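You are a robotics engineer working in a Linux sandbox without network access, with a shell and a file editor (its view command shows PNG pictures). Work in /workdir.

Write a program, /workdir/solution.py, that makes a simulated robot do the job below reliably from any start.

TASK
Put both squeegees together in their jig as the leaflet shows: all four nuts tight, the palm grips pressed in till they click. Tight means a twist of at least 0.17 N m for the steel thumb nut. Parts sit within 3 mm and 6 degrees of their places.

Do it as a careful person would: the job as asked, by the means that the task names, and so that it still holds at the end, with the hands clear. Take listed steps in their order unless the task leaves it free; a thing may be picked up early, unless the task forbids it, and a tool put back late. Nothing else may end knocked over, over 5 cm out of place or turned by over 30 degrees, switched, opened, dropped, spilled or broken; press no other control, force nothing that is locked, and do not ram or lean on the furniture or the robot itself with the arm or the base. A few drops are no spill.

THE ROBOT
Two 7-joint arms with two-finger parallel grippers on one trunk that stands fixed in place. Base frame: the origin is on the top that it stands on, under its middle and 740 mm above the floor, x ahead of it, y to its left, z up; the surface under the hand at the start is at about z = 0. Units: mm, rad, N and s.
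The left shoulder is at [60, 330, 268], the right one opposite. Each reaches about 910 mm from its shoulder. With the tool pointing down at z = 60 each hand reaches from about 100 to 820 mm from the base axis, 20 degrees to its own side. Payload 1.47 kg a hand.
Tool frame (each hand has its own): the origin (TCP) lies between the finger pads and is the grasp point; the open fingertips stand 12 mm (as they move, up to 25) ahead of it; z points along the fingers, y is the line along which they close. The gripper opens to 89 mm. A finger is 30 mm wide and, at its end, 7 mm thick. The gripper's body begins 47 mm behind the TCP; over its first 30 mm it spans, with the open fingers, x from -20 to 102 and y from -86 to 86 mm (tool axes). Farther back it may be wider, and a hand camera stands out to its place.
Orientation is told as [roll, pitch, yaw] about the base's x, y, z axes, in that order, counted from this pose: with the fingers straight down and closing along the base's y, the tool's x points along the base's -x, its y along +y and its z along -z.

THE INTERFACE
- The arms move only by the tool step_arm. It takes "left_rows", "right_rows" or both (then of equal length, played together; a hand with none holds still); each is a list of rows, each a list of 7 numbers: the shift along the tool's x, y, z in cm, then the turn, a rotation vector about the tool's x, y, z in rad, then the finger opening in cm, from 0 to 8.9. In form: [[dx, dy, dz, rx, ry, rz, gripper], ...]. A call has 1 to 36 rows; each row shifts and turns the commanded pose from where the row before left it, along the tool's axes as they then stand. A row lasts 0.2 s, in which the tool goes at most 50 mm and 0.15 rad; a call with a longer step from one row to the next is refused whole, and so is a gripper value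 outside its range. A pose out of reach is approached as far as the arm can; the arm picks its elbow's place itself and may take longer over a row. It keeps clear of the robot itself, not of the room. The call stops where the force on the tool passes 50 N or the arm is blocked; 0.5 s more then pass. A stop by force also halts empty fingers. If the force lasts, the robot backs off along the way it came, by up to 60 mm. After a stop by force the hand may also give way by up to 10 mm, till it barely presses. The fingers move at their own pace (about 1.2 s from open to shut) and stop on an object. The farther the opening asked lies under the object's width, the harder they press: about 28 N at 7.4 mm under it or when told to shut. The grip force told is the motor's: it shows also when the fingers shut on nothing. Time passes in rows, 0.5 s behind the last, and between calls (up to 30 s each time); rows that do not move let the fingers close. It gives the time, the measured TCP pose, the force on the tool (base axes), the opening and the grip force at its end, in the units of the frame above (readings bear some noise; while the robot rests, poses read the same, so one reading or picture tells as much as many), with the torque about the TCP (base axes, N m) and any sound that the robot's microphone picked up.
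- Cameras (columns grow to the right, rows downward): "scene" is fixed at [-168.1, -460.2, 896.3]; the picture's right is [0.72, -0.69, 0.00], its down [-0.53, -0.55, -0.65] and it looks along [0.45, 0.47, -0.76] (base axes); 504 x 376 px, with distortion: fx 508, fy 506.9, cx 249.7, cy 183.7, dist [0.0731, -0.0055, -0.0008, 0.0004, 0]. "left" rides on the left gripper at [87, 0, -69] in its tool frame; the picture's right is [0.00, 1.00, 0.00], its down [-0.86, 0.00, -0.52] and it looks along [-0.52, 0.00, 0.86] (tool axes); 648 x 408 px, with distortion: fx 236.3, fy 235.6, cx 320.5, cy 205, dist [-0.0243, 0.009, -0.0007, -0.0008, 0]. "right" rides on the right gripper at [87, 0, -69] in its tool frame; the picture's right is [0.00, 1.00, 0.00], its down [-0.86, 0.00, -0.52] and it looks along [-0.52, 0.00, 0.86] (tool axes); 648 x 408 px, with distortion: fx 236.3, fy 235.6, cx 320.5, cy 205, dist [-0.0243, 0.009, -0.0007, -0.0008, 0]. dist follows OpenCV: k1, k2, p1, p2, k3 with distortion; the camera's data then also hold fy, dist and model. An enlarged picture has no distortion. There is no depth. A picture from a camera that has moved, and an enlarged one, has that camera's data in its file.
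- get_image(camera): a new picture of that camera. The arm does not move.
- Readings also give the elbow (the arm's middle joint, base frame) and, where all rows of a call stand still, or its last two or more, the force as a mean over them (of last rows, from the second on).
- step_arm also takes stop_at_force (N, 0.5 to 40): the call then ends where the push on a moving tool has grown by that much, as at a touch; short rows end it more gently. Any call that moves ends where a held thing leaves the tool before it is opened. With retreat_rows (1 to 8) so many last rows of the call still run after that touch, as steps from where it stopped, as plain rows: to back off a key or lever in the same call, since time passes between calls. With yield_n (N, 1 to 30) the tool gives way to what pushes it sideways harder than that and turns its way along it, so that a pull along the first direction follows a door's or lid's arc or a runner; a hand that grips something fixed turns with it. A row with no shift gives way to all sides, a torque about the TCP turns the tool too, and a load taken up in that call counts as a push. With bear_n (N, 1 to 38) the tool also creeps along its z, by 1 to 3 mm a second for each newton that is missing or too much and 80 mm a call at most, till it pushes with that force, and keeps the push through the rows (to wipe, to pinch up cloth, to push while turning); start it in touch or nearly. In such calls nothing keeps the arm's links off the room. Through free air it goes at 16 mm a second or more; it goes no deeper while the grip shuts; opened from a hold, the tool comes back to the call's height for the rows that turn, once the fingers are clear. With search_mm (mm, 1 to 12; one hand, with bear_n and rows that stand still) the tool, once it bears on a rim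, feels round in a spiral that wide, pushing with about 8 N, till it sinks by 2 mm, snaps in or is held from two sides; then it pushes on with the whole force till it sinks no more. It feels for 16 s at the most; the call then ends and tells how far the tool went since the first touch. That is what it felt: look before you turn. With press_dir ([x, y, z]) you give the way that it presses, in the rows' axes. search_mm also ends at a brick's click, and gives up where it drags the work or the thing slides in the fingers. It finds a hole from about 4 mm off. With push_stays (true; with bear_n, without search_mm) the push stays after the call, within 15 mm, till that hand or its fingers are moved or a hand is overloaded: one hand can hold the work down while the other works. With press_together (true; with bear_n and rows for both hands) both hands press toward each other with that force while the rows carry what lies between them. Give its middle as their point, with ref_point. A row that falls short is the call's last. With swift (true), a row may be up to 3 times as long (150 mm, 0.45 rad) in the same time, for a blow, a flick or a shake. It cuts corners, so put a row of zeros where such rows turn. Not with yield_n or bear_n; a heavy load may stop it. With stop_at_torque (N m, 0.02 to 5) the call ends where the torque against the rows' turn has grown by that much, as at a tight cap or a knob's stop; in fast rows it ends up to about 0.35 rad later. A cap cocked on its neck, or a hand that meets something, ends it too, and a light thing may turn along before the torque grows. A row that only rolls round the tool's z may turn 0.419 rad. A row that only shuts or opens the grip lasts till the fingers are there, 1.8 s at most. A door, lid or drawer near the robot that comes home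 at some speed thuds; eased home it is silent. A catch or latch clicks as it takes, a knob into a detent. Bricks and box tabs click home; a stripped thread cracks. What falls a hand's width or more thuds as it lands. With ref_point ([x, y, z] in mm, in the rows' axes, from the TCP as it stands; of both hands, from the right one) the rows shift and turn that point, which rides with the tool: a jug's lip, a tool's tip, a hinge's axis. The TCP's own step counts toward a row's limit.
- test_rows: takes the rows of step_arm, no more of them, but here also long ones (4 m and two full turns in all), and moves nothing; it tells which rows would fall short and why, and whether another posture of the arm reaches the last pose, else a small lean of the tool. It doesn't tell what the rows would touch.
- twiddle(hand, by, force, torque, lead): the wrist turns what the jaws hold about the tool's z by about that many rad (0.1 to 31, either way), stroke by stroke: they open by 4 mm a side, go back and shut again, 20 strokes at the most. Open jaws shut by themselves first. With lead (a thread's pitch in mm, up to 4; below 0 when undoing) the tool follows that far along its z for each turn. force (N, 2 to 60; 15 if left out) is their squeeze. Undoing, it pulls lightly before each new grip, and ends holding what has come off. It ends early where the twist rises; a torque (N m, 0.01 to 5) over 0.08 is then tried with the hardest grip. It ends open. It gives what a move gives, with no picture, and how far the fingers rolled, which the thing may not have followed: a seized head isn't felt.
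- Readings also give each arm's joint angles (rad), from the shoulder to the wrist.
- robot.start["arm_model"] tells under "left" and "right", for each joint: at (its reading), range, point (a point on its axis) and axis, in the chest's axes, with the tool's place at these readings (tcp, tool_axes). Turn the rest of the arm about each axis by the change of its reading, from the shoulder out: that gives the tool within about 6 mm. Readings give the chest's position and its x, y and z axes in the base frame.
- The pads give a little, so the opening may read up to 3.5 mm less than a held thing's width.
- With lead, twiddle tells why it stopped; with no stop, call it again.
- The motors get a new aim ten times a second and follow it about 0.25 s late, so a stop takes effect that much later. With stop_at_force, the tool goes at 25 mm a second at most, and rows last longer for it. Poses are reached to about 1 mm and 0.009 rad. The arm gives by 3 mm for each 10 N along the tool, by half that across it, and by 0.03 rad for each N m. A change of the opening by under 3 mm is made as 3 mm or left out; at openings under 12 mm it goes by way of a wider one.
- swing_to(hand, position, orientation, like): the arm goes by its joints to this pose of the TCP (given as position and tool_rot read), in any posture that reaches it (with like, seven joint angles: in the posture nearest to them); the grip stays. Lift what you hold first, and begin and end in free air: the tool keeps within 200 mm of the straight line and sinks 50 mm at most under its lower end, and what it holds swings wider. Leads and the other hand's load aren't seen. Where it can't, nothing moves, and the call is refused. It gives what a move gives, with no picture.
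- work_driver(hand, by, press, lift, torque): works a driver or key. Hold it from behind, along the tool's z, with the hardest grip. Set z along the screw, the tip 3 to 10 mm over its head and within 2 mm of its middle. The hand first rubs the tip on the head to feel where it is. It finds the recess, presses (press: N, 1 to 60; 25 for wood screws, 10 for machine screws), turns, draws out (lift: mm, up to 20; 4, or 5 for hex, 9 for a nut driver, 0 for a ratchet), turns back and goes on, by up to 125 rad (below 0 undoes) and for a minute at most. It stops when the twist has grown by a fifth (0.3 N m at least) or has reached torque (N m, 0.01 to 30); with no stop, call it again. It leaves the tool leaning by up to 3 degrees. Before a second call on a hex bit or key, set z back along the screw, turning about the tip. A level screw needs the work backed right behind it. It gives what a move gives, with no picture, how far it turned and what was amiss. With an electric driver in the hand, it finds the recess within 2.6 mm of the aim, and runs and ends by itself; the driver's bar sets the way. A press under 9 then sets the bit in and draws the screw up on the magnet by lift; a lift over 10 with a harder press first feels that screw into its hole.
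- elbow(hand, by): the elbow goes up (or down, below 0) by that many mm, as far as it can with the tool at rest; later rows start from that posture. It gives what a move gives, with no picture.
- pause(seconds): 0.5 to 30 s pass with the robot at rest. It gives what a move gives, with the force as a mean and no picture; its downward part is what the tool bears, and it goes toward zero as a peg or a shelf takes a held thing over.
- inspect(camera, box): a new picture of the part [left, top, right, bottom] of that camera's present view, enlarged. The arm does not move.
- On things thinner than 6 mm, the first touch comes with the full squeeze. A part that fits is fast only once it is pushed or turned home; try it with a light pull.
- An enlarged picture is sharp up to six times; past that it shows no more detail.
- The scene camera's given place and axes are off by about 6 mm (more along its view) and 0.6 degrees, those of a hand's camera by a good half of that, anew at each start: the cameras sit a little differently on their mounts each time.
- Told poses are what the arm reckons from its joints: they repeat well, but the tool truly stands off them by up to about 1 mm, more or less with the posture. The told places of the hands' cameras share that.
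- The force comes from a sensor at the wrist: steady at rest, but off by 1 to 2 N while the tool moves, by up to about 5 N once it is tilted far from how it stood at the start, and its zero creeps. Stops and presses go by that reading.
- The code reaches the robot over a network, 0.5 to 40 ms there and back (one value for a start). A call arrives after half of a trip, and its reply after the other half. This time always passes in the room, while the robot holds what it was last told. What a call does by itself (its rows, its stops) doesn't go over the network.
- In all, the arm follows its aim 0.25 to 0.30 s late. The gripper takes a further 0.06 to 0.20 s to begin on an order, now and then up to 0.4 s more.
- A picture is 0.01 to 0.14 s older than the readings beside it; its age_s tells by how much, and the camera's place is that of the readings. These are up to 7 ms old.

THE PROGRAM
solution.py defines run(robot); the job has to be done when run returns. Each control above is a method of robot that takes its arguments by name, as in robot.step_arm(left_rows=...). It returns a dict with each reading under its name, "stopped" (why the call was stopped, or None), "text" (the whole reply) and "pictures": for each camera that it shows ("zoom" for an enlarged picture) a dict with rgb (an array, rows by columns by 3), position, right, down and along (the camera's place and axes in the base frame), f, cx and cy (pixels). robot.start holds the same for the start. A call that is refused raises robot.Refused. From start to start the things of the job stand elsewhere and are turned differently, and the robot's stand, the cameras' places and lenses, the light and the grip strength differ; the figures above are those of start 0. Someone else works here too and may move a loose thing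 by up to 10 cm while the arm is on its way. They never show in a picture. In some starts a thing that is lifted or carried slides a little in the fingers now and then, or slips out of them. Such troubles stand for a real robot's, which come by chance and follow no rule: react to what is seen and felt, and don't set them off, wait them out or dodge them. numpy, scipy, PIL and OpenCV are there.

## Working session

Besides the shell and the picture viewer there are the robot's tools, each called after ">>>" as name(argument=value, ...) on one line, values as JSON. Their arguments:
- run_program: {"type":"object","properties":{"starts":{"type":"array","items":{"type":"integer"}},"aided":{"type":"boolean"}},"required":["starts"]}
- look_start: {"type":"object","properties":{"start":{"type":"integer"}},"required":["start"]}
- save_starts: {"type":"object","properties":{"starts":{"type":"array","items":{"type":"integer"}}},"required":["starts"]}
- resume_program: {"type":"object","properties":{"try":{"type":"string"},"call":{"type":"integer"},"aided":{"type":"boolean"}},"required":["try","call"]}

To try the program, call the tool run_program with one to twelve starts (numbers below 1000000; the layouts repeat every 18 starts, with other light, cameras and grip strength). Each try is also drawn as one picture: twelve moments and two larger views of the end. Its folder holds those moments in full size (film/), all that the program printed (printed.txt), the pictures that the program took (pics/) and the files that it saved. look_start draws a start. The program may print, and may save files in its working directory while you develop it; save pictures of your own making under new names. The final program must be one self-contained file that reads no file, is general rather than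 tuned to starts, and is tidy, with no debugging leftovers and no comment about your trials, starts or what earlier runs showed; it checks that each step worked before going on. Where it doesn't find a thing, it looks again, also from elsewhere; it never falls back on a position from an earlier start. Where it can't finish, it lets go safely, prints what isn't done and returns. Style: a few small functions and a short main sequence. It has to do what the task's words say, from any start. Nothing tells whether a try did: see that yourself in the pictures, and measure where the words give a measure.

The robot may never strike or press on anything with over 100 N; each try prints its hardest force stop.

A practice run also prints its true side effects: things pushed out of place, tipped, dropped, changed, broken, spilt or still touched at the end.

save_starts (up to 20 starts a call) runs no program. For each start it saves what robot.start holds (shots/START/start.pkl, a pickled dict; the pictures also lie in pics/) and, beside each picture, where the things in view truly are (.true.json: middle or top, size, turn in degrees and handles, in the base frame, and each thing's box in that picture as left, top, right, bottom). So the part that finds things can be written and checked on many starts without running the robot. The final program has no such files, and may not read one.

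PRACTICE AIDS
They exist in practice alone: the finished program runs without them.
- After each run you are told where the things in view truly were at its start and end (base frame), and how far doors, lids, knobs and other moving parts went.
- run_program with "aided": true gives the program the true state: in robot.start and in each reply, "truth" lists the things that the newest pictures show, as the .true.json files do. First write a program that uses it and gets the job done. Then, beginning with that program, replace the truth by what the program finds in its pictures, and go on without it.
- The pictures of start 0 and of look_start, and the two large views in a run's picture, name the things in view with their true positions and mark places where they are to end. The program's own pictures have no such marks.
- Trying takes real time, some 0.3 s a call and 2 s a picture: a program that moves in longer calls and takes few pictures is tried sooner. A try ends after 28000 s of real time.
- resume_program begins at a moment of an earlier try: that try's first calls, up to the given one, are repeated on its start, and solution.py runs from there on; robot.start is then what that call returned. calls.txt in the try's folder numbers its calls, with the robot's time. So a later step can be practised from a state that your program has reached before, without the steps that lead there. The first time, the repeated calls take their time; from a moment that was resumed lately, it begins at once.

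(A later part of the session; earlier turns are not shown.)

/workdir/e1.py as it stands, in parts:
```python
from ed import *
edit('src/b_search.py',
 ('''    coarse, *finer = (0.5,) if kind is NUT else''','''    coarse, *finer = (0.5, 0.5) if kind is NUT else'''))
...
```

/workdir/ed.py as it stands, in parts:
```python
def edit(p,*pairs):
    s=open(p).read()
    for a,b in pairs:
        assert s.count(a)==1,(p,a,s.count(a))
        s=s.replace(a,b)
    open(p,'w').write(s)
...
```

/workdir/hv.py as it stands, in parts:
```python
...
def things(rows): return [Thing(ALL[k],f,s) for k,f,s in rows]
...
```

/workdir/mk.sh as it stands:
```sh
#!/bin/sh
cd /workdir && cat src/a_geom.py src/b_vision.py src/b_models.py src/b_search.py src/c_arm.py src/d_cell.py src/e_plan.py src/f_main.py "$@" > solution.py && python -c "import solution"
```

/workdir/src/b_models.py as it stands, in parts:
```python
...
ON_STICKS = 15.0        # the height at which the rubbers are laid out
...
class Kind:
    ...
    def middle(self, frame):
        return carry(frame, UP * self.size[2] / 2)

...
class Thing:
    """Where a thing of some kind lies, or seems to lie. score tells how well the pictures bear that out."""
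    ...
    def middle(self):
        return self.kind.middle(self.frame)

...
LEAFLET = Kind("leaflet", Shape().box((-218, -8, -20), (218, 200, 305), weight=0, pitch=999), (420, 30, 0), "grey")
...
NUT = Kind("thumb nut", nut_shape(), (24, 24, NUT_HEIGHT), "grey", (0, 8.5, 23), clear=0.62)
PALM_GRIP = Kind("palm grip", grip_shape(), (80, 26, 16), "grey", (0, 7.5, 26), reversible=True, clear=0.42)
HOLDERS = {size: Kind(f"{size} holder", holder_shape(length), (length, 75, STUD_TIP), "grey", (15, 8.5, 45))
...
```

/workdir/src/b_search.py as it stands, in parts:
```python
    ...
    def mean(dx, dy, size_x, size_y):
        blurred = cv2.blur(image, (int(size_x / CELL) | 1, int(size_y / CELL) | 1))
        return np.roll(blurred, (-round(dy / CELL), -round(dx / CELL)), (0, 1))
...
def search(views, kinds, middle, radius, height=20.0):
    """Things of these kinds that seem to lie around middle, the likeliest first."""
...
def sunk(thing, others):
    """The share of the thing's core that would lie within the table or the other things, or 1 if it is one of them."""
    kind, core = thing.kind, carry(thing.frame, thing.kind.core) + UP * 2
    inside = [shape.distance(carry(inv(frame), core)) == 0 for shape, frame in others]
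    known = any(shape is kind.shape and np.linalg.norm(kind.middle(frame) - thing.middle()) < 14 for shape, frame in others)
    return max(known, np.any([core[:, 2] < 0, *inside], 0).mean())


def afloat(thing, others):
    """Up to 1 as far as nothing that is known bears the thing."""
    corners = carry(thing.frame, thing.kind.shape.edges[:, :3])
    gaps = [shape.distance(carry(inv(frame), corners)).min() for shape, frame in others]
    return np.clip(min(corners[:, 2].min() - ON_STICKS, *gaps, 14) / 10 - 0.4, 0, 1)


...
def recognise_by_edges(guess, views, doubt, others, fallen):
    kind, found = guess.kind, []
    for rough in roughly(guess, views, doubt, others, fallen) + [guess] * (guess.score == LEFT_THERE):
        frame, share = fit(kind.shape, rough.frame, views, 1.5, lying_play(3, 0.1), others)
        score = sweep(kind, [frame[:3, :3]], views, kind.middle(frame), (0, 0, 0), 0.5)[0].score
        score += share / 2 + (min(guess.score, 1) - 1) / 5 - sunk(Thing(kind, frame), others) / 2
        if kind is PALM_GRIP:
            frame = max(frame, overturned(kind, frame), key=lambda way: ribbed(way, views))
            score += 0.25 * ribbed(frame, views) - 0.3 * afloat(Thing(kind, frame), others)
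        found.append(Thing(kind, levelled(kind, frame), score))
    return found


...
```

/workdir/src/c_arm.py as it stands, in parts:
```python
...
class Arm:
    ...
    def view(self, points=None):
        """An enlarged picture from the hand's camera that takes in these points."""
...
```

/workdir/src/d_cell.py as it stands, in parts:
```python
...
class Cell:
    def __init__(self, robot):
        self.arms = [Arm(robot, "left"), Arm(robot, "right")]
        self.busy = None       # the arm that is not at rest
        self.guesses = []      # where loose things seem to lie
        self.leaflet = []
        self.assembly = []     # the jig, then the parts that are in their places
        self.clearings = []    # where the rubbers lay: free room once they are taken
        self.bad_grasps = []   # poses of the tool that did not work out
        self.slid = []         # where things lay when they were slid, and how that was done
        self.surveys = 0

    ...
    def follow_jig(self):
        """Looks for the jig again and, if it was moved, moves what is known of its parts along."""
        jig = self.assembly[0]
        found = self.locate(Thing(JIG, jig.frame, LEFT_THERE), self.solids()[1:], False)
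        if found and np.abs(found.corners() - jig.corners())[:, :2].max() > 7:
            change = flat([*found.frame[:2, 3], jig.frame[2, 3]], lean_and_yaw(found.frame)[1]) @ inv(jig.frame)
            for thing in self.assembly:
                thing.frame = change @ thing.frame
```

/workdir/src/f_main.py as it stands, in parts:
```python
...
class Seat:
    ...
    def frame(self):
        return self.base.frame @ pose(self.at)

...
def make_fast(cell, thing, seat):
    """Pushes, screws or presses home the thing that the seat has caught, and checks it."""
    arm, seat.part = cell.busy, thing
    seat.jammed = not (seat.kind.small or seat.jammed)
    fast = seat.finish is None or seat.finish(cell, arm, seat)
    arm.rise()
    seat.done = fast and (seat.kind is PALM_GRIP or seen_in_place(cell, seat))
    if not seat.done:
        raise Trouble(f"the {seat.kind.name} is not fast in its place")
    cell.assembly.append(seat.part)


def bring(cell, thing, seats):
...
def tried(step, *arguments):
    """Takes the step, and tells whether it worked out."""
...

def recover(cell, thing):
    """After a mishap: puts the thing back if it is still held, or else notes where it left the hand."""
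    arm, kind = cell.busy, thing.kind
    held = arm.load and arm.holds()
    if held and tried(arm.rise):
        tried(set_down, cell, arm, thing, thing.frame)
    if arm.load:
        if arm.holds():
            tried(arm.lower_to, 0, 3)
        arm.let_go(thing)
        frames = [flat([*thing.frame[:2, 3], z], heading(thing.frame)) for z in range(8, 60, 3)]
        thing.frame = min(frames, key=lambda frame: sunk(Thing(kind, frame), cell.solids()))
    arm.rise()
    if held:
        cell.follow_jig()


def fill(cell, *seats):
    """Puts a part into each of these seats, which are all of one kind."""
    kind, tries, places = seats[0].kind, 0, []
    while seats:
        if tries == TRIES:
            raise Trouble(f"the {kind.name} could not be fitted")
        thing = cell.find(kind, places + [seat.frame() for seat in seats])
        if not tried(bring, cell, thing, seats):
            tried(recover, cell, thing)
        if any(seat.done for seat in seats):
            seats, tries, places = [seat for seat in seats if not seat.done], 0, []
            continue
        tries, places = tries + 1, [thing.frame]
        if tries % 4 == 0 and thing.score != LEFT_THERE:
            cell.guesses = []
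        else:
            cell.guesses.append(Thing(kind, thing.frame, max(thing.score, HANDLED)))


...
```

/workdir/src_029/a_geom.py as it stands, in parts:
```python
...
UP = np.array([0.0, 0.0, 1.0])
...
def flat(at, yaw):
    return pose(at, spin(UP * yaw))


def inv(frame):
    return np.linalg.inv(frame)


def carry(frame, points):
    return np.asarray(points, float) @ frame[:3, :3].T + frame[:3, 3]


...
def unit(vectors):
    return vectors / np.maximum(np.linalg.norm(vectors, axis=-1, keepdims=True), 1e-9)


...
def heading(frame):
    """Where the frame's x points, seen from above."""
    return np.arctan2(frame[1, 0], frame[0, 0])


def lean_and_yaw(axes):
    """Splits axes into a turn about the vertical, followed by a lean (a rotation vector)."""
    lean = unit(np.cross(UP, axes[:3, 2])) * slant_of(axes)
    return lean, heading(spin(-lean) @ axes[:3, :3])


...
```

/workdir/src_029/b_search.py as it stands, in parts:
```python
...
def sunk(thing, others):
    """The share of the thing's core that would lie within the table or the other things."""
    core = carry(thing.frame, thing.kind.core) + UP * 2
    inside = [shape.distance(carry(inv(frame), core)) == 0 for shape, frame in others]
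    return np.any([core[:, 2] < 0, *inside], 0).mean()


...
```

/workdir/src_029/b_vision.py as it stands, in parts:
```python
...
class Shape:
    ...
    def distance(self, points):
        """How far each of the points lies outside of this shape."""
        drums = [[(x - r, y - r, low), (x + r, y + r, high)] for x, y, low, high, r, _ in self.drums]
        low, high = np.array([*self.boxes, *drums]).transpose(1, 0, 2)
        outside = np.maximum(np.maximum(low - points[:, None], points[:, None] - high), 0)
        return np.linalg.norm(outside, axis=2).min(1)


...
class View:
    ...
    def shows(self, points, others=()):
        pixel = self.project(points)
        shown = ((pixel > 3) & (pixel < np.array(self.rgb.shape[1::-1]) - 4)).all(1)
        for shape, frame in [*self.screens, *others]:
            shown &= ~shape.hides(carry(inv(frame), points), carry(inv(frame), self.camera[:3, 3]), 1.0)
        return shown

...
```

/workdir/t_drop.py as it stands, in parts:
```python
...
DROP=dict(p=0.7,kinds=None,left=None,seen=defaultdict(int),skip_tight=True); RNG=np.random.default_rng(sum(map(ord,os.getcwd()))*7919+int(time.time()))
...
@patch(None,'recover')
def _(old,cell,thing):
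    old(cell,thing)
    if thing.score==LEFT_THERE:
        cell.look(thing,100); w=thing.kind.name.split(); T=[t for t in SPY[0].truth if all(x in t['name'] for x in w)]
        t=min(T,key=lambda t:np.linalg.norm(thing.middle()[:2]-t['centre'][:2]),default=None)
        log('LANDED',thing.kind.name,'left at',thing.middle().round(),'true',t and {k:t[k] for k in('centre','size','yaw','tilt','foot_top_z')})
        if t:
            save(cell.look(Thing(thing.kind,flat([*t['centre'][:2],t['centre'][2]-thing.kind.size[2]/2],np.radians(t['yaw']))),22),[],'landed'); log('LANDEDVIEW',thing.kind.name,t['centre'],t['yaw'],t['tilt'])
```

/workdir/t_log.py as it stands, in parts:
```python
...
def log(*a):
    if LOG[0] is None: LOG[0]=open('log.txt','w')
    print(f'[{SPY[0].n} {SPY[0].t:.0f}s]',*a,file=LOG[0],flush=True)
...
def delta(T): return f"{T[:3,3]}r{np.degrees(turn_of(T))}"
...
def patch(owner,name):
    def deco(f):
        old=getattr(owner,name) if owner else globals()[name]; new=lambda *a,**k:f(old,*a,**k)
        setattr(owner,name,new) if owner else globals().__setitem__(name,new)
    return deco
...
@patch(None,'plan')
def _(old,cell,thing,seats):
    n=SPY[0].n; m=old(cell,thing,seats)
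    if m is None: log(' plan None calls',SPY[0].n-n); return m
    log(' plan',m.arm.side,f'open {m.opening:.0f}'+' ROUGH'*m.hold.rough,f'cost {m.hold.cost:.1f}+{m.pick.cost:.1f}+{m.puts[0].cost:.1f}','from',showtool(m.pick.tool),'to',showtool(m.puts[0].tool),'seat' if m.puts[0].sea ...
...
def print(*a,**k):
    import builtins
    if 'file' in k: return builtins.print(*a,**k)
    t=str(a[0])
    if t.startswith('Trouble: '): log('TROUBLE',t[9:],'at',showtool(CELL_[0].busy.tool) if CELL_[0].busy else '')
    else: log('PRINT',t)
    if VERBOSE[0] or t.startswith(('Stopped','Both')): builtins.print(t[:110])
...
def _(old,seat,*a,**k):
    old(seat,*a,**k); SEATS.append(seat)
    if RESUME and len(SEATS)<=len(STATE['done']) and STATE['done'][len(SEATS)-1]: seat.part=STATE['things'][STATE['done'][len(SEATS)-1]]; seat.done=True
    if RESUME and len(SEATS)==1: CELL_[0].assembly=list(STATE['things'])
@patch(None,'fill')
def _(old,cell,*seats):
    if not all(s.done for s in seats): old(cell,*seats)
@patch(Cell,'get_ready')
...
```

```bash
cd /workdir && pgrep -fa g3.py; grep -n "way_up" src/*.py | head; (OMP_NUM_THREADS=1 timeout 560 python g3.py > v/g3.txt 2>&1; cut -c1-70 v/g3.txt | sed 's/ | next.*//' | paste - -)
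```

```text
src/c_arm.py:95:    def lower_to(self, height, step=2.0, way_up=UP):
src/c_arm.py:97:        goal = shifted(self.aim, way_up * (height - self.aim[2, 3]))
src/c_arm.py:103:        self.aim = shifted(goal, way_up * (self.tool[2, 3] - height)) if touched else goal
src/c_arm.py:117:    def way_up(self, tool):
src/c_arm.py:123:        return shifted(tool, height * self.way_up(tool))
src/f_main.py:48:    if arm.lower_to(grasp[2, 3], 3, arm.way_up(grasp)):
pos 023_0:871 z49 t0 | sc 1.05 d[-0.  0.  0.] dy0 t0	pos 023_1:615 z49 t0 | sc 1.02 d[ 1. -0.  3.] dy-0 t0
pos 023_1:681 z13 t7 | sc 1.52 d[ 0.  0. -0.] dy-1 t7	pos 023_10:733 z49 t0 | sc 0.95 d[-1. -0.  1.] dy0 t0
pos 023_13:1274 z49 t0 | sc 1.15 d[ 1. -1.  2.] dy0 t13	pos 023_15:915 z53 t0 | sc 1.05 d[-0.  0.  0.] dy-0 t0
pos 023_16:853 z49 t0 | sc 1.01 d[ 1. -1.  2.] dy0 t0	pos 023_16:1026 z31 t90 | sc 1.17 d[-0.  0.  1.] dy-0 t90
pos 023_17:753 z31 t90 | sc 1.11 d[ 0. -0.  1.] dy0 t90	pos 023_17:1086 z52 t4 | sc 0.54 d[ 1.  5. 10.] dy-0 t77
pos 023_17:1240 z31 t90 | sc 0.64 d[-1.  1. 10.] dy2 t84	pos 023_3:1239 z8 t180 | sc 1.04 d[-0. -1.  1.] dy1 t180
pos 023_3:1314 z48 t180 | sc 0.73 d[ 1. -0.  1.] dy0 t180	pos 023_4:1108 z49 t0 | sc 0.82 d[0. 0. 2.] dy-0 t0
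pos 023_6:576 z49 t0 | sc 1.13 d[ 0. -0.  2.] dy-0 t0	pos 023_8:1477 z49 t0 | sc 0.98 d[-0. -0.  1.] dy1 t0
pos 029_13:1853 z48 t0 | sc 0.56 d[ 8.  2. 18.] dy0 t101	pos 029_13:2129 z52 t5 | sc 0.94 d[-0. -1.  0.] dy-0 t7
pos 029_13:2232 z51 t4 | sc 0.92 d[ 0. -1.  1.] dy0 t6	pos 029_14:1035 z49 t0 | sc 1.04 d[-1.  0.  2.] dy0 t0
pos 029_15:836 z39 t141 | sc 0.63 d[-0. -0. -0.] dy-0 t160	pos 029_7:907 z15 t10 | sc 1.48 d[-0.  0. -1.] dy-0 t9
pos 029_8:927 z21 t90 | sc 1.25 d[ 0.  0. -0.] dy0 t88	pos 029_9:767 z42 t0 | sc 1.25 d[0. 0. 0.] dy0 t0
pos 029_9:865 z29 t166 | sc 0.63 d[0. 1. 5.] dy0 t168	pos 029_15:841 z39 t141 | sc 0.51 d[-1. -0. -1.] dy0 t152
pos 029_15:915 z39 t141 | sc 0.49 d[-0. -0. -1.] dy0 t152	pos 029_9:880 z29 t166 | sc 0.68 d[ 1.  2. 11.] dy0 t166
pos 029_9:989 z29 t166 | sc 0.71 d[ 1.  2. 11.] dy0 t166	pos 029_9:994 z29 t166 | sc 0.52 d[1. 1. 6.] dy-0 t170
pos 029_9:1101 z29 t166 | sc 0.64 d[-0.  2.  7.] dy0 t171	pos 029_9:1106 z29 t166 | sc 0.60 d[-0. -1.  5.] dy-1 t168
pos 029_13:1879 z28 t87 | sc 1.28 d[ 8. -2.  1.] dy0 t87	pos 029_13:1912 z28 t87 | sc 1.26 d[ 8. -3.  0.] dy-0 t86
pos 029_13:1922 z28 t87 | sc 1.32 d[ 8. -3.  1.] dy0 t87	pos 029_13:1965 z28 t87 | sc 1.24 d[ 8. -3.  0.] dy0 t87
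neg 029_15:852 z14 t0 | sc 0.06 d[-4.  0. -2.] dy-0 t135	neg 029_15:925 z15 t0 | sc 0.24 d[ 6. 16. 36.] dy-1 t98
neg 029_15:945 z48 t0 | sc -0.02 d[-23.   0.  -3.] dy89 t78	neg 029_15:957 z49 t0 | sc 0.18 d[ 15. -25.  21.] dy-88 t91
neg 029_15:962 z51 t0 | sc 0.11 d[  9.   5. -13.] dy-1 t84	neg 029_15:1032 z6 t0 | sc 0.23 d[27. 13. 42.] dy-1 t98
neg 029_15:1057 z57 t0 | sc 0.11 d[ 20. -13.  10.] dy-83 t159	neg 029_15:1062 z11 t0 | sc 0.05 d[15. 22. 38.] dy-0 t163
neg 029_15:1145 z11 t0 | sc 0.17 d[0. 0. 5.] dy-89 t96	neg 029_15:1170 z51 t0 | sc 0.12 d[ 16. -27.  18.] dy90 t91
neg 029_15:1187 z17 t0 | sc 0.09 d[-18.  21.  35.] dy-1 t97	neg 029_15:1197 z11 t0 | sc 0.56 d[ 2. -3. 57.] dy-90 t125
neg 029_9:962 z24 t0 | sc 0.12 d[-22.   8.   9.] dy-0 t180	neg 029_9:979 z49 t0 | sc -0.00 d[-19.   1.   5.] dy89 t85
neg 029_9:999 z75 t0 | sc 0.07 d[-18.  -8. -40.] dy-0 t172	neg 029_9:1010 z63 t0 | sc 0.18 d[ 0. -0. -8.] dy-89 t180
neg 029_9:1221 z17 t0 | sc 0.23 d[-14.  -8.  30.] dy-90 t33	neg 029_13:1858 z61 t0 | sc 0.46 d[ -2. -38.   3.] dy-90 t95
neg 029_13:1869 z64 t0 | sc 0.34 d[-18. -28.  -1.] dy-90 t140	neg 029_13:1991 z48 t0 | sc 0.16 d[-22.  -4.  -7.] dy90 t78
```

```bash
cd /workdir && python - <<'EOF'
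from ed import *
edit('src/b_search.py',
('''    """The share of the thing's core that would lie within the table or the other things, or 1 if it is one of them."""
    kind, core = thing.kind, carry(thing.frame, thing.kind.core) + UP * 2
    inside = [shape.distance(carry(inv(frame), core)) == 0 for shape, frame in others]
    known = any(shape is kind.shape and np.linalg.norm(kind.middle(frame) - thing.middle()) < 14 for shape, frame in others)
    return max(known, np.any([core[:, 2] < 0, *inside], 0).mean())
''','''    """The share of the thing's core that would lie within the table or the other things."""
    core = carry(thing.frame, thing.kind.core) + UP * 2
    inside = [shape.distance(carry(inv(frame), core)) == 0 for shape, frame in others]
    return np.any([core[:, 2] < 0, *inside], 0).mean()
'''),
('''def afloat(thing, others):
    """Up to 1 as far as nothing that is known bears the thing."""
    corners = carry(thing.frame, thing.kind.shape.edges[:, :3])
    gaps = [shape.distance(carry(inv(frame), corners)).min() for shape, frame in others]
    return np.clip(min(corners[:, 2].min() - ON_STICKS, *gaps, 14) / 10 - 0.4, 0, 1)
''','''def mirage(frame, views, others):
    """Up to 1 as far as nothing would bear a palm grip at this pose, and 1 more as far as its dark
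    is that of the leaflet or another grip behind it."""
    rim, core = carry(frame, PALM_GRIP.shape.edges[:, :3]), carry(frame, PALM_GRIP.core)
    gaps = [shape.distance(carry(inv(place), rim)).min() for shape, place in others]
    dark = [(shape, place) for shape, place in others if shape in (PALM_GRIP.shape, LEAFLET.shape)]
    borrowed = np.mean([~view.shows(core + 40 * unit(core - view.camera[:3, 3]), dark) for view in views])
    return np.clip(min(rim[:, 2].min() - ON_STICKS, *gaps, 14) / 10 - 0.4, 0, 1) + borrowed
'''),
('''- 0.3 * afloat(Thing(kind, frame), others)''','''- 0.35 * mirage(frame, views, others)'''))
EOF
OMP_NUM_THREADS=1 timeout 560 python g3.py 029_start13:18 029_start15:1197 029_start15:1170 029_start15:957 029_start15:841 029_start15:915 029_start15:836 029_start9:865 029_start9:994 029_start9:1106 023_start17 023_start4| sed 's/ | next.*//' | paste - -
```

```text
pos 023_17:753 z31 t90 | sc 1.11 d[ 0. -0.  1.] dy0 t90	pos 023_17:1086 z52 t4 | sc 0.19 d[ 1.  5. 10.] dy-0 t77
pos 023_17:1240 z31 t90 | sc 0.64 d[-1.  1. 10.] dy2 t84	pos 023_4:1108 z49 t0 | sc 0.82 d[0. 0. 2.] dy-0 t0
pos 029_13:1853 z48 t0 | sc 0.23 d[ 8.  2. 18.] dy0 t101	pos 029_15:836 z39 t141 | sc 0.63 d[-0. -0. -0.] dy-0 t160
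pos 029_9:865 z29 t166 | sc 0.63 d[0. 1. 5.] dy0 t168	pos 029_15:841 z39 t141 | sc 0.51 d[-1. -0. -1.] dy0 t152
pos 029_15:915 z39 t141 | sc 0.49 d[-0. -0. -1.] dy0 t152	pos 029_9:994 z29 t166 | sc 0.52 d[1. 1. 6.] dy-0 t170
pos 029_9:1106 z29 t166 | sc 0.59 d[-0. -1.  5.] dy-1 t168	pos 029_13:1879 z28 t87 | sc 1.28 d[ 8. -2.  1.] dy0 t87
neg 029_15:957 z49 t0 | sc 0.00 d[ 15. -25.  21.] dy-88 t91	neg 029_15:1170 z51 t0 | sc -0.05 d[ 16. -27.  18.] dy90 t91
neg 029_15:1197 z11 t0 | sc 0.21 d[ 2. -3. 57.] dy-90 t125	neg 029_13:1858 z61 t0 | sc 0.12 d[ -2. -38.   3.] dy-90 t95
neg 029_13:1869 z64 t0 | sc 0.07 d[-18. -28.  -1.] dy-90 t140	
```

```bash
cd /workdir && sed -i 's/reversible=True, clear=0.42)/reversible=True, clear=0.38)/' src/b_models.py && cat > t_opt.py <<'EOF'
DROP['p']=0
RESUME={'13':('029_start13',463),'15':('029_start15',836),'9':('029_start9',865)}[os.getcwd().split('start')[-1]] if 'start' in os.getcwd() else None
EOF
./mk.sh t_log.py t_drop.py t_opt.py; ls runs/029_start13/state0463.pkl runs/029_start15/state0836.pkl runs/029_start9/state0865.pkl
```

```text
runs/029_start13/state0463.pkl
runs/029_start15/state0836.pkl
runs/029_start9/state0865.pkl
```

>>> resume_program(try="029_start13", call=463, aided=true)

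```text
start 13: the program ran to its end; ended at 1131 s after 358 calls; force stops 0; side effects: none; picture: runs/032_start13/film.png
truly, at the start (base frame, mm): squeegee jig middle [370.0, -20.0, 12.0], turned -90.0 degrees; long squeegee holder middle [541.0, 345.0, 25.0], turned 149.0 degrees; green squeegee rubber middle [389.0, -315.0, 20.0], turned -90.0 degrees; long clamp strip middle [314.0, 275.0, 19.0], turned -90.0 degrees; short squeegee holder middle [538.0, -369.0, 25.0], turned 126.0 degrees; orange squeegee rubber middle [389.0, 275.0, 20.0], turned -90.0 degrees; short clamp strip middle [314.0, -315.0, 19.0], turned -90.0 degrees; steel thumb nut middle [137.0, 387.0, 9.0], turned -105.0 degrees; steel thumb nut middle [271.0, 280.0, 17.0], turned -4.0 degrees; palm grip middle [227.0, 151.0, 16.0], turned -76.0 degrees; steel thumb nut middle [250.0, -360.0, 17.0], turned -90.0 degrees; steel thumb nut middle [128.0, -401.0, 9.0], turned -91.0 degrees; palm grip middle [250.0, -245.0, 16.0], turned -90.0 degrees; squeegees parts board middle [380.0, -315.0, 8.0], turned -90.0 degrees; squeegees parts board middle [380.0, 275.0, 8.0], turned -90.0 degrees; leaflet middle [659.0, -29.0, 133.0], turned -90.0 degrees
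truly, at the end (base frame, mm): squeegee jig middle [370.0, -20.0, 12.0], turned -90.0 degrees; long squeegee holder middle [440.0, -20.0, 35.0], turned -90.0 degrees; green squeegee rubber middle [408.0, -19.0, 30.0], turned -90.0 degrees; long clamp strip middle [417.0, -20.0, 38.0], turned -90.0 degrees; short squeegee holder middle [318.0, -19.0, 35.0], turned -90.0 degrees; orange squeegee rubber middle [286.0, -20.0, 30.0], turned -90.0 degrees; short clamp strip middle [294.0, -19.0, 38.0], turned -90.0 degrees; steel thumb nut middle [417.0, 40.0, 57.0], turned 122.0 degrees; steel thumb nut middle [295.0, -61.0, 57.0], turned -49.0 degrees; palm grip middle [335.0, -19.0, 48.0], turned -90.0 degrees; steel thumb nut middle [417.0, -80.0, 57.0], turned -47.0 degrees; steel thumb nut middle [295.0, 23.0, 57.0], turned 28.0 degrees; palm grip middle [457.0, -20.0, 48.0], turned -90.0 degrees
Both squeegees are put together.
```

```bash
cd /workdir && grep -v "in hand\|~ elbow\|FIND\|last look\|  sight" runs/032_start13/log.txt | cut -c1-190 | head -48
```

```text
[468 645s] examine thumb nut [ 130. -402.   16.] 0.95 right -> [ 127.4 -401.5    0.2] y-64.6 sc 0.78 | true d[-0.6 -0.5  0.2] y-91.0 tilt0
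[470 645s]  plan right open 37 cost 3.5+2.9+0.0 from [ 129.9 -404.2   32.9] y133.3 lean[29.2 27.5] to [ 393.7 -401.    46.4] y180.0 lean[ 0.  40.1] ASIDE calls 2
[482 664s]   picked: w 22.9 hold off [ 0.9  0.1 -0.7]r[-0.1  0.   0.1]
[486 671s]    lowered True over goal 14.3 z 40.8
[493 679s] examine thumb nut [ 390. -401.   17.] 2.0 right -> [ 390.2 -399.8    8.7] y-76.3 sc 0.87 | true d[-0.8  0.2  0.7] y-44.0 tilt0
[495 679s]  plan right open 37 cost 0.0+0.0+0.0 from [ 390.2 -399.8   42.4] y168.1 to [294.4  21.1  85.7] y-119.7 seat calls 2
[506 696s]   picked: w 23.5 hold off [ 0.1 -0.   0.5]r[-0.1  0.   0.2]
[518 708s]    lowered True over goal 9.2 part vs seat [-0.1 -0.5  6.2]r[ 0.1 -0.   0.2]
[526 718s] examine thumb nut [270. 280.  16.] 0.93 right -> [271.4 279.    8.2] y-144.6 sc 0.89 | true d[ 1.4 -1.   0.2] y-3.0 tilt0
[530 726s]  plan left open 37 cost 0.0+1.9+0.0 from [271.4 279.   41.8] y166.4 to [295.9 -63.1  85.9] y120.4 seat calls 4
[540 743s]   picked: w 23.1 hold off [0.5 0.1 0.1]r[-0.4 -0.  -0.2]
[556 760s]    lowered True over goal 8.6 part vs seat [0.3 0.8 5.6]r[ 0.2  0.1 -0.4]
[565 772s] examine thumb nut [140. 388.  16.] 0.93 left -> [137.7 387.8  -0.1] y78.5 sc 0.85 | true d[ 0.7  0.8 -0.1] y-105.0 tilt0
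[567 772s]  plan left open 37 cost 3.5+3.3+0.0 from [140.7 390.   32.6] y-143.4 lean[-23.9  32.2] to [391.7 361.   46.4] y180.0 lean[ 0.  40.1] ASIDE calls 2
[575 786s]      ~ step_arm {} | stopped in row 5 (left hand): the held thing left the tool
[575 786s] TROUBLE the thumb nut slipped out of the fingers at [200.8 434.  108.5] y-143.3 lean[-23.8  32.1]
[581 792s] LANDED thumb nut left at [198. 433.  17.] true {'centre': [139.0, 433.0, 9.0], 'size': [24.0, 24.0, 18.0], 'yaw': -133.0, 'tilt': 180, 'foot_top_z': [0.0, 18.0]}
[586 796s] LANDEDVIEW thumb nut [139.0, 433.0, 9.0] -133.0 180
[591 800s] examine thumb nut [198. 433.  17.] 2.0 left -> None
[601 842s] examine thumb nut [139. 434.   9.] 1.9 left -> [139.1 433.6  17.4] y115.9 INV sc 0.93 | true d[ 0.1  0.6 -0.6] y-133.0 tilt180
[603 842s]  plan left open 37 cost 10.7+0.1+0.1 from [143.2 438.9  30.8] y-127.4 lean[-31.9  24.3] to [ 379.4 -212.6   42.1] y120.0 lean[-24.8 -14.3] ASIDE calls 2
[612 859s]      ~ step_arm {} | stopped in row 5 (left hand): the held thing left the tool
[612 859s] TROUBLE the thumb nut slipped out of the fingers at [143.3 439.  107.5] y-127.4 lean[-31.8  24.5]
[618 865s] LANDED thumb nut left at [140. 434.  17.] true {'centre': [113.0, 462.0, 9.0], 'size': [24.0, 24.0, 18.0], 'yaw': -134.0, 'tilt': 0, 'foot_top_z': [0.0, 18.0]}
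[623 869s] LANDEDVIEW thumb nut [113.0, 462.0, 9.0] -134.0 0
[628 873s] examine thumb nut [140. 434.  17.] 2.0 left -> None
[638 913s] examine thumb nut [111. 462.   9.] 1.9 left -> [112.9 462.2  -0.3] y90.3 sc 0.94 | true d[-0.1  0.2 -0.3] y-134.0 tilt0
[640 913s]  plan left open 37 cost 2.5+0.2+0.0 from [113.4 463.5  33.9] y-111.8 lean[-26.6  10.7] to [389.4 361.   48. ] y180.0 lean[ 0.  28.6] ASIDE calls 2
[651 930s]   picked: w 23.1 hold off [ 0.   0.  -0.5]r[0.  0.1 0.3]
[655 938s]    lowered True over goal 13.9 part vs seat [ 321.6 -291.6  -34.9]r[-0.   0.3 60.1]
[662 945s] examine thumb nut [388. 361.  17.] 2.0 left -> [388.3 361.5   7.9] y44.1 sc 0.92 | true d[ 0.3  0.5 -0.1] y158.0 tilt0
[664 945s]  plan left open 37 cost 0.0+0.0+0.0 from [388.3 361.5  41.5] y-174.5 to [417.3  39.5  85.6] y149.8 seat calls 2
[672 959s]   picked: w 23.5 hold off [-0.2  0.5  0.7]r[0.  0.2 0. ]
[685 971s]    lowered True over goal 9.0 part vs seat [0.3 0.1 6. ]r[ 0.  -0.1  0.1]
[695 985s] examine thumb nut [ 248. -362.   16.] 0.86 right -> [ 249.7 -360.3    8.5] y-23.9 sc 0.82 | true d[-0.3 -0.3  0.5] y-90.0 tilt0
[697 985s]  plan right open 37 cost 0.0+4.9+0.0 from [ 249.7 -360.3   42.1] y170.9 to [417.1 -80.7  85.7] y-150.2 seat calls 2
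[709 1003s]   picked: w 23.1 hold off [ 0.3  0.2 -0.3]r[ 0.1 -0.2 -0. ]
[724 1018s]    lowered True over goal 8.9 part vs seat [0.2 0.5 5.9]r[ 0.2 -0.1 -0. ]
[733 1027s] examine palm grip [ 250. -246.   17.] 0.8 right -> [ 250.2 -245.7    8.9] y89.9 sc 1.44 | true d[ 0.2 -0.7  0.9] y-90.0 tilt0
[741 1027s]  plan right open 40 cost 1.1+2.1+0.3 from [ 250.3 -223.7   41.5] y-90.1 to [456.6   1.   76.8] y-89.7 seat calls 8
[750 1045s]   picked: w 26.0 hold off [-0.3 -0.1 -0.7]r[-0.  -0.5  0.3]
[763 1057s]    lowered True over goal 5.2 part vs seat [ 0.3 -0.1  2.2]r[-0.1 -0.1 -0.2]
[770 1067s]    lowered True over goal 3.7 z 81.5
[771 1070s]      ~ step_arm {'bear_n': 38} | heard: snap
[771 1070s]    pressed by [ 0.9  0.2 -1.3] z 80.2
[774 1073s]    push -0.6 clicks [False, True]
[779 1077s] examine palm grip [226. 150.  17.] 0.8 right -> [228.2 149.9   8.9] y103.7 sc 1.32 | true d[ 1.2 -1.1  0.9] y-76.0 tilt0
[781 1077s]  plan right open 40 cost 0.0+0.1+0.1 from [228.2 149.9  41.4] y-76.3 to [335.8 -20.8  77. ] y-90.1 seat calls 2
```

>>> resume_program(try="029_start15", call=836, aided=true)

```text
start 15: the program ran to its end; ended at 1529 s after 210 calls; force stops 0; side effects: none; picture: runs/033_start15/film.png
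truly, at the start (base frame, mm): squeegee jig middle [320.0, -70.0, 12.0], turned -90.0 degrees; long squeegee holder middle [438.0, 225.0, 25.0], turned -90.0 degrees; green squeegee rubber middle [339.0, -365.0, 20.0], turned -90.0 degrees; long clamp strip middle [264.0, 225.0, 19.0], turned -90.0 degrees; short squeegee holder middle [448.0, -409.0, 25.0], turned -109.0 degrees; orange squeegee rubber middle [339.0, 225.0, 20.0], turned -90.0 degrees; short clamp strip middle [264.0, -365.0, 19.0], turned -90.0 degrees; steel thumb nut middle [163.0, 367.0, 17.0], turned 61.0 degrees; steel thumb nut middle [6.0, 224.0, 9.0], turned 9.0 degrees; palm grip middle [156.0, 106.0, 15.0], turned -105.0 degrees; palm grip middle [200.0, -295.0, 16.0], turned -90.0 degrees; leaflet middle [608.0, -58.0, 133.0], turned -89.0 degrees; squeegees parts board middle [330.0, -365.0, 8.0], turned -90.0 degrees; squeegees parts board middle [330.0, 225.0, 8.0], turned -90.0 degrees
truly, at the end (base frame, mm): squeegee jig middle [320.0, -70.0, 12.0], turned -90.0 degrees; long squeegee holder middle [390.0, -70.0, 35.0], turned -90.0 degrees; green squeegee rubber middle [357.0, -71.0, 30.0], turned -90.0 degrees; long clamp strip middle [367.0, -69.0, 38.0], turned -90.0 degrees; short squeegee holder middle [268.0, -70.0, 35.0], turned -90.0 degrees; orange squeegee rubber middle [236.0, -70.0, 30.0], turned -90.0 degrees; short clamp strip middle [245.0, -70.0, 38.0], turned 90.0 degrees; steel thumb nut middle [245.0, -28.0, 57.0], turned -15.0 degrees; steel thumb nut middle [245.0, -112.0, 57.0], turned 71.0 degrees; palm grip middle [285.0, -70.0, 48.0], turned -90.0 degrees; steel thumb nut middle [367.0, -130.0, 57.0], turned -31.0 degrees; steel thumb nut middle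 [367.0, -10.0, 57.0], turned -158.0 degrees; palm grip middle [407.0, -70.0, 48.0], turned 90.0 degrees; squeegees parts board middle [330.0, -365.0, 8.0], turned -90.0 degrees
Both squeegees are put together.
```

>>> resume_program(try="029_start9", call=865, aided=true)

```text
start 9: the program ran to its end; ended at 1571 s after 196 calls; force stops 0; side effects: none; picture: runs/034_start9/film.png
truly, at the start (base frame, mm): squeegee jig middle [320.0, -70.0, 12.0], turned -90.0 degrees; long squeegee holder middle [488.0, 244.0, 25.0], turned -35.0 degrees; green squeegee rubber middle [339.0, -365.0, 20.0], turned -90.0 degrees; long clamp strip middle [264.0, 225.0, 19.0], turned -90.0 degrees; short squeegee holder middle [467.0, -420.0, 25.0], turned 23.0 degrees; orange squeegee rubber middle [339.0, 225.0, 20.0], turned -90.0 degrees; short clamp strip middle [264.0, -365.0, 19.0], turned -90.0 degrees; steel thumb nut middle [112.0, 203.0, 9.0], turned 61.0 degrees; steel thumb nut middle [195.0, 361.0, 17.0], turned 84.0 degrees; palm grip middle [156.0, 106.0, 16.0], turned -18.0 degrees; steel thumb nut middle [200.0, -410.0, 17.0], turned -90.0 degrees; palm grip middle [215.0, -295.0, 16.0], turned -94.0 degrees; squeegees parts board middle [330.0, 225.0, 8.0], turned -90.0 degrees; leaflet middle [610.0, -72.0, 133.0], turned -89.0 degrees; squeegees parts board middle [330.0, -365.0, 8.0], turned -90.0 degrees
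truly, at the end (base frame, mm): squeegee jig middle [320.0, -70.0, 12.0], turned -90.0 degrees; long squeegee holder middle [390.0, -70.0, 35.0], turned -90.0 degrees; green squeegee rubber middle [358.0, -70.0, 30.0], turned -90.0 degrees; long clamp strip middle [367.0, -70.0, 38.0], turned -90.0 degrees; short squeegee holder middle [268.0, -69.0, 35.0], turned -90.0 degrees; orange squeegee rubber middle [235.0, -70.0, 30.0], turned -90.0 degrees; short clamp strip middle [244.0, -70.0, 38.0], turned 90.0 degrees; steel thumb nut middle [367.0, -10.0, 57.0], turned 32.0 degrees; palm grip middle [407.0, -70.0, 48.0], turned 90.0 degrees; steel thumb nut middle [367.0, -131.0, 57.0], turned -47.0 degrees; palm grip middle [285.0, -69.0, 48.0], turned -90.0 degrees; squeegees parts board middle [330.0, -365.0, 8.0], turned -90.0 degrees
Both squeegees are put together.
```

```bash
cd /workdir && cat > sl.py <<'EOF'
import glob,re,collections
N=collections.Counter(); S=collections.Counter(); ex=[]
for f in sorted(glob.glob('runs/0[123][0-9]_start*/log.txt')):
    if int(f[5:8])<17: continue
    cur=None; kind=None; forced=False
    for l in open(f):
        if 'FIND' in l: kind=l.split()[-1]
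        if ' plan ' in l and 'None' not in l:
            m=re.search(r'from \[[^\]]*\] y\S+( lean\[([^\]]*)\])?',l); lean=max(abs(float(x)) for x in m.group(2).split()) if m and m.group(2) else 0
            cur=(kind,'rough' if 'ROUGH' in l else 'turn/aside' if 'ASIDE' in l else 'direct'); N[cur]+=1; forced=False; plan=l; picked=False
        if 'picked' in l: picked=True
        if 'DROPPED' in l: forced=True
        if 'TROUBLE' in l and 'slipped' in l and not forced and cur: S[cur]+=1; ex.append((f[5:-8],cur,'carry' if picked else 'lift',re.search(r'cost (\S+)',plan).group(1)))
for k in sorted(N): print(k,N[k],S[k])
print(collections.Counter((e[1],e[2]) for e in ex))
print([(e[0],e[2],e[3]) for e in ex if e[1]==('nut','turn/aside')])
EOF
python sl.py; for r in 033_start15 034_start9; do echo == $r; grep "plan\|TROUBLE\|swept\|examine" runs/$r/log.txt | cut -c1-150 | head -14; done
```

```text
('grip', 'direct') 157 4
('grip', 'turn/aside') 24 0
('holder', 'direct') 141 11
('nut', 'direct') 232 10
('nut', 'turn/aside') 175 8
('rubber', 'direct') 132 11
('rubber', 'rough') 5 0
('strip', 'direct') 131 10
('strip', 'rough') 8 1
Counter({(('nut', 'direct'), 'lift'): 9, (('rubber', 'direct'), 'carry'): 7, (('holder', 'direct'), 'carry'): 6, (('strip', 'direct'), 'carry'): 6, (('nut', 'turn/aside'), 'lift'): 5, (('holder', 'direct'), 'lift'): 5, (('strip', 'direct'), 'lift'): 4, (('rubber', 'direct'), 'lift'): 4, (('grip', 'direct'), 'lift'): 3, (('nut', 'turn/aside'), 'carry'): 3, (('nut', 'direct'), 'carry'): 1, (('grip', 'direct'), 'carry'): 1, (('strip', 'rough'), 'carry'): 1})
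[('017_start196', 'lift', '3.0+0.5+0.0'), ('023_start8', 'carry', '30.3+0.8+0.0'), ('026_start541', 'carry', '9.7+0.7+0.0'), ('026_start548', 'carry', '2.5+0.9+0.0'), ('029_start17', 'lift', '9.7+0.3+0.0'), ('029_start8', 'lift', '31.2+2.0+0.0'), ('032_start13', 'lift', '3.5+3.3+0.0'), ('032_start13', 'lift', '10.7+0.1+0.1')]
== 033_start15
[841 1129s] examine palm grip [352. -94.  46.] 2.0 right -> None
[851 1178s] examine palm grip [322. -89.  44.] 1.9 right -> [324.8 -89.8  45.5] y-90.0 lean[   0. -142.] sc 0.62 | true d[-0.2  0.2  0.2] y-90.0 tilt1
[851 1178s]  plan None calls 0
[859 1209s]    swept [318.9 -61.1  62.4] y89.9 lean[-0.2  0.1] behind [  0. -32.   0.] went [ -0.4 -30.   -0.1]
[921 1292s] examine palm grip [407. -70.  48.] 2.0 right -> None
[931 1340s] examine palm grip [ 320. -116.   41.] 1.9 right -> [ 320.8 -118.6   44.3] y-90.6 INV sc 0.59 | true d[-4.2  0.4  5.3] y-90.0 tilt90
[933 1340s]  plan right open 89 cost 9.7+0.8+0.0 from [ 321.4 -118.6   51.8] y179.4 lean[ 0.3 29.8] to [330.9 128.7  34.9] y-120.0 lean[ 33.7 -19.5] A
[956 1382s] examine palm grip [339. 141.  27.] 2.0 right -> [338.  142.1  24.1] y-29.7 INV sc 1.11 | true d[0.  0.1 0.1] y-30.0 tilt180
[958 1382s]  plan right open 89 cost 7.8+0.0+0.0 from [337.6 141.4  32.2] y-119.7 lean[ 42.3 -24.2] to [ 352.7 -458.3   35.3] y150.0 lean[10.  17.4] A
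[979 1424s] examine palm grip [ 341. -451.   24.] 2.0 right -> [ 351.7 -457.5   21.7] y-119.8 lean[-44.8 -78.1] sc 1.17 | true d[-0.2  0.5  0.7] y-120
[983 1424s]  plan right open 89 cost 5.6+2.5+0.0 from [ 338.  -449.6   29.1] y-29.8 lean[-4.8 -8.5] to [336.  307.5  35.9] y-120.0 lean[ 51.1 -29.5] A
[1009 1469s] examine palm grip [338. 140.  20.] 2.0 right -> [339.9 137.7   8.3] y119.6 sc 1.45 | true d[-0.1 -0.3  0.3] y120.0 tilt0
[1013 1483s]  plan left open 40 cost 0.0+0.1+0.2 from [339.9 137.7  40.8] y119.6 to [406.7 -70.   76.9] y90.0 seat calls 4
== 034_start9
[870 1213s] examine palm grip [351. -96.  46.] 2.0 right -> [ 324.  -100.8   46. ] y-90.1 lean[  -0.3 -156.8] INV sc 0.64 | true d[0.9 2.2 9.7] y-90.0
[874 1230s]  plan left open 89 cost 6.8+3.7+0.0 from [ 316.9 -100.8   48.5] y-0.1 lean[ -0.  -20.1] to [ 336.1 -272.3   34.2] y120.0 lean[-42.2 -24.4]
[878 1238s] TROUBLE the palm grip is no longer where it was at [ 322.5 -100.1   93. ] y0.3 lean[  0.2 -20.3]
[942 1323s] examine palm grip [407. -70.  49.] 2.0 right -> None
[952 1371s] examine palm grip [ 316. -103.   28.] 1.9 right -> [ 322.5 -101.6   43.1] y-90.1 lean[  -0.3 -162.1] INV sc 0.64 | true d[0.  1.4 6.5] y-9
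[956 1385s]  plan left open 89 cost 31.4+2.8+0.0 from [ 324.5 -101.6   46.2] y-0.1 lean[ -0.  -20.1] to [334.1 143.2  36. ] y150.0 lean[10.  17.4] ASI
[976 1418s] examine palm grip [338. 141.  25.] 2.0 left -> [333.2 143.9  24.8] y-119.6 INV sc 1.11 | true d[0.2 0.9 0.8] y60.0 tilt180
[978 1418s]  plan left open 89 cost 9.7+0.0+0.0 from [333.7 143.6  32.3] y150.4 lean[14.7 25.9] to [ 332.9 -266.7   34.9] y120.0 lean[-33.7 -19.5] ASI
[1001 1466s] examine palm grip [ 340. -279.   24.] 2.0 right -> [ 335.2 -267.8   22.2] y29.0 lean[79.  43.8] sc 1.42 | true d[0.1 0.2 1.1] y30.0 tilt9
[1003 1466s]  plan right open 89 cost 4.4+0.3+0.0 from [ 342.4 -280.7   31.4] y119.0 lean[17.5  9.7] to [334.9 135.6  35.6] y-120.0 lean[ 42.2 -24.4] 
[1022 1508s] examine palm grip [338. 142.  21.] 2.0 right -> [336.3 140.    8.2] y149.3 sc 1.59 | true d[0.3 0.  0.2] y149.0 tilt0
[1026 1522s]  plan left open 40 cost 0.0+0.0+0.2 from [336.3 140.   40.7] y149.3 to [407.3 -70.2  77.3] y89.9 seat calls 4
```

```bash
cd /workdir && python - <<'EOF'
from ed import *
edit('src/d_cell.py',
('''        self.assembly = []     # the jig, then the parts that are in their places
''','''        self.assembly = []     # the jig, then the parts that are in their places
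        self.filled = []       # the seats of those parts
'''),
('''        if found and np.abs(found.corners() - jig.corners())[:, :2].max() > 7:
            change = flat([*found.frame[:2, 3], jig.frame[2, 3]], lean_and_yaw(found.frame)[1]) @ inv(jig.frame)
            for thing in self.assembly:
                thing.frame = change @ thing.frame
''','''        if found and 5 < np.abs(found.corners() - jig.corners())[:, :2].max() < 160:
            jig.frame = flat([*found.frame[:2, 3], jig.frame[2, 3]], heading(found.frame))
            for seat in self.filled:
                seat.part.frame = seat.frame()
'''))
edit('src/f_main.py',
('''    cell.assembly.append(seat.part)
''','''    cell.assembly.append(seat.part)
    cell.filled.append(seat)
'''),
('''def recover(cell, thing):
    """After a mishap: puts the thing back if it is still held, or else notes where it left the hand."""''',
'''def recover(cell, thing, seats):
    """After a mishap: puts the thing back if it is still held, or else notes where it left the hand.
    If a seat didn't take it, the jig may have moved."""'''),
('''    if held:
        cell.follow_jig()''','''    if held or any(seat.part is thing for seat in seats):
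        cell.follow_jig()'''),
('tried(recover, cell, thing)','tried(recover, cell, thing, seats)'))
edit('t_drop.py',('''def _(old,cell,thing):
    old(cell,thing)
''','''def _(old,cell,thing,seats):
    old(cell,thing,seats)
'''))
edit('t_log.py',('''seat.done=True
''','''seat.done=True; CELL_[0].filled.append(seat)
'''),
('''    if not all(s.done for s in seats): old(cell,*seats)''','''    if not all(s.done for s in seats): old(cell,*[s for s in seats if not s.done])
@patch(Cell,'follow_jig')
def _(old,cell):
    f=cell.assembly[0].frame; old(cell); log('  follow jig',delta(inv(f)@cell.assembly[0].frame))'''))
EOF
grep -n "def heading" -A4 src/a_geom.py; ./mk.sh; python lint.py | head -40; awk 'length>120{print FILENAME":"FNR": "length}' src/*.py | wc -l; sed -n 1,40p src/a_geom.py
```

```text
84:def heading(frame):
85-    """Where the frame's x points, seen from above."""
86-    return np.arctan2(frame[1, 0], frame[0, 0])
87-
88-
unused local box along
unused local seen_from side
unused local fit loose
unused local misses error
unused local misses place
unused local identify points
unused local novelty tangents
unused local novelty shown
unused local sweep total
unused local climb sizes
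unused local likely_turns yaws
unused local likely_turns pitches
unused local mirage core
unused local mirage dark
unused local roughly coarse
unused local roughly reach
unused local roughly turns
unused local roughly grain
unused local gap middles
unused local survey x
unused local survey y
unused local look aside
unused local look distance
unused local look tool
unused local correct others
unused local small_holds rest
unused local exact_holds y
unused local exact_holds height
unused local exact_holds width
unused local plan places
unused local free_shifts holds
unused local slides merit
unused local slides worn
undefined set() unused {'plate_shape', 'holder_shape'}
unused methods []
long lines [1174, 1307] lines 1748
11
import itertools
from collections import defaultdict, namedtuple

import cv2
import numpy as np
from numpy.lib.stride_tricks import sliding_window_view
from scipy.optimize import least_squares
from scipy.spatial.transform import Rotation

UP = np.array([0.0, 0.0, 1.0])
FINGERS_DOWN = np.diag([-1.0, 1.0, -1.0])


# ---------------------------------------------------------------- poses (4 x 4, mm)

def spin(vector):
    return Rotation.from_rotvec(vector).as_matrix()


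def turn_of(matrix):
    return Rotation.from_matrix(matrix[:3, :3]).as_rotvec()


def pose(at=(0, 0, 0), axes=None):
    frame = np.eye(4)
    frame[:3, 3] = at
    if axes is not None:
        frame[:3, :3] = axes
    return frame


def flat(at, yaw):
    return pose(at, spin(UP * yaw))


def inv(frame):
    return np.linalg.inv(frame)


def carry(frame, points):
```

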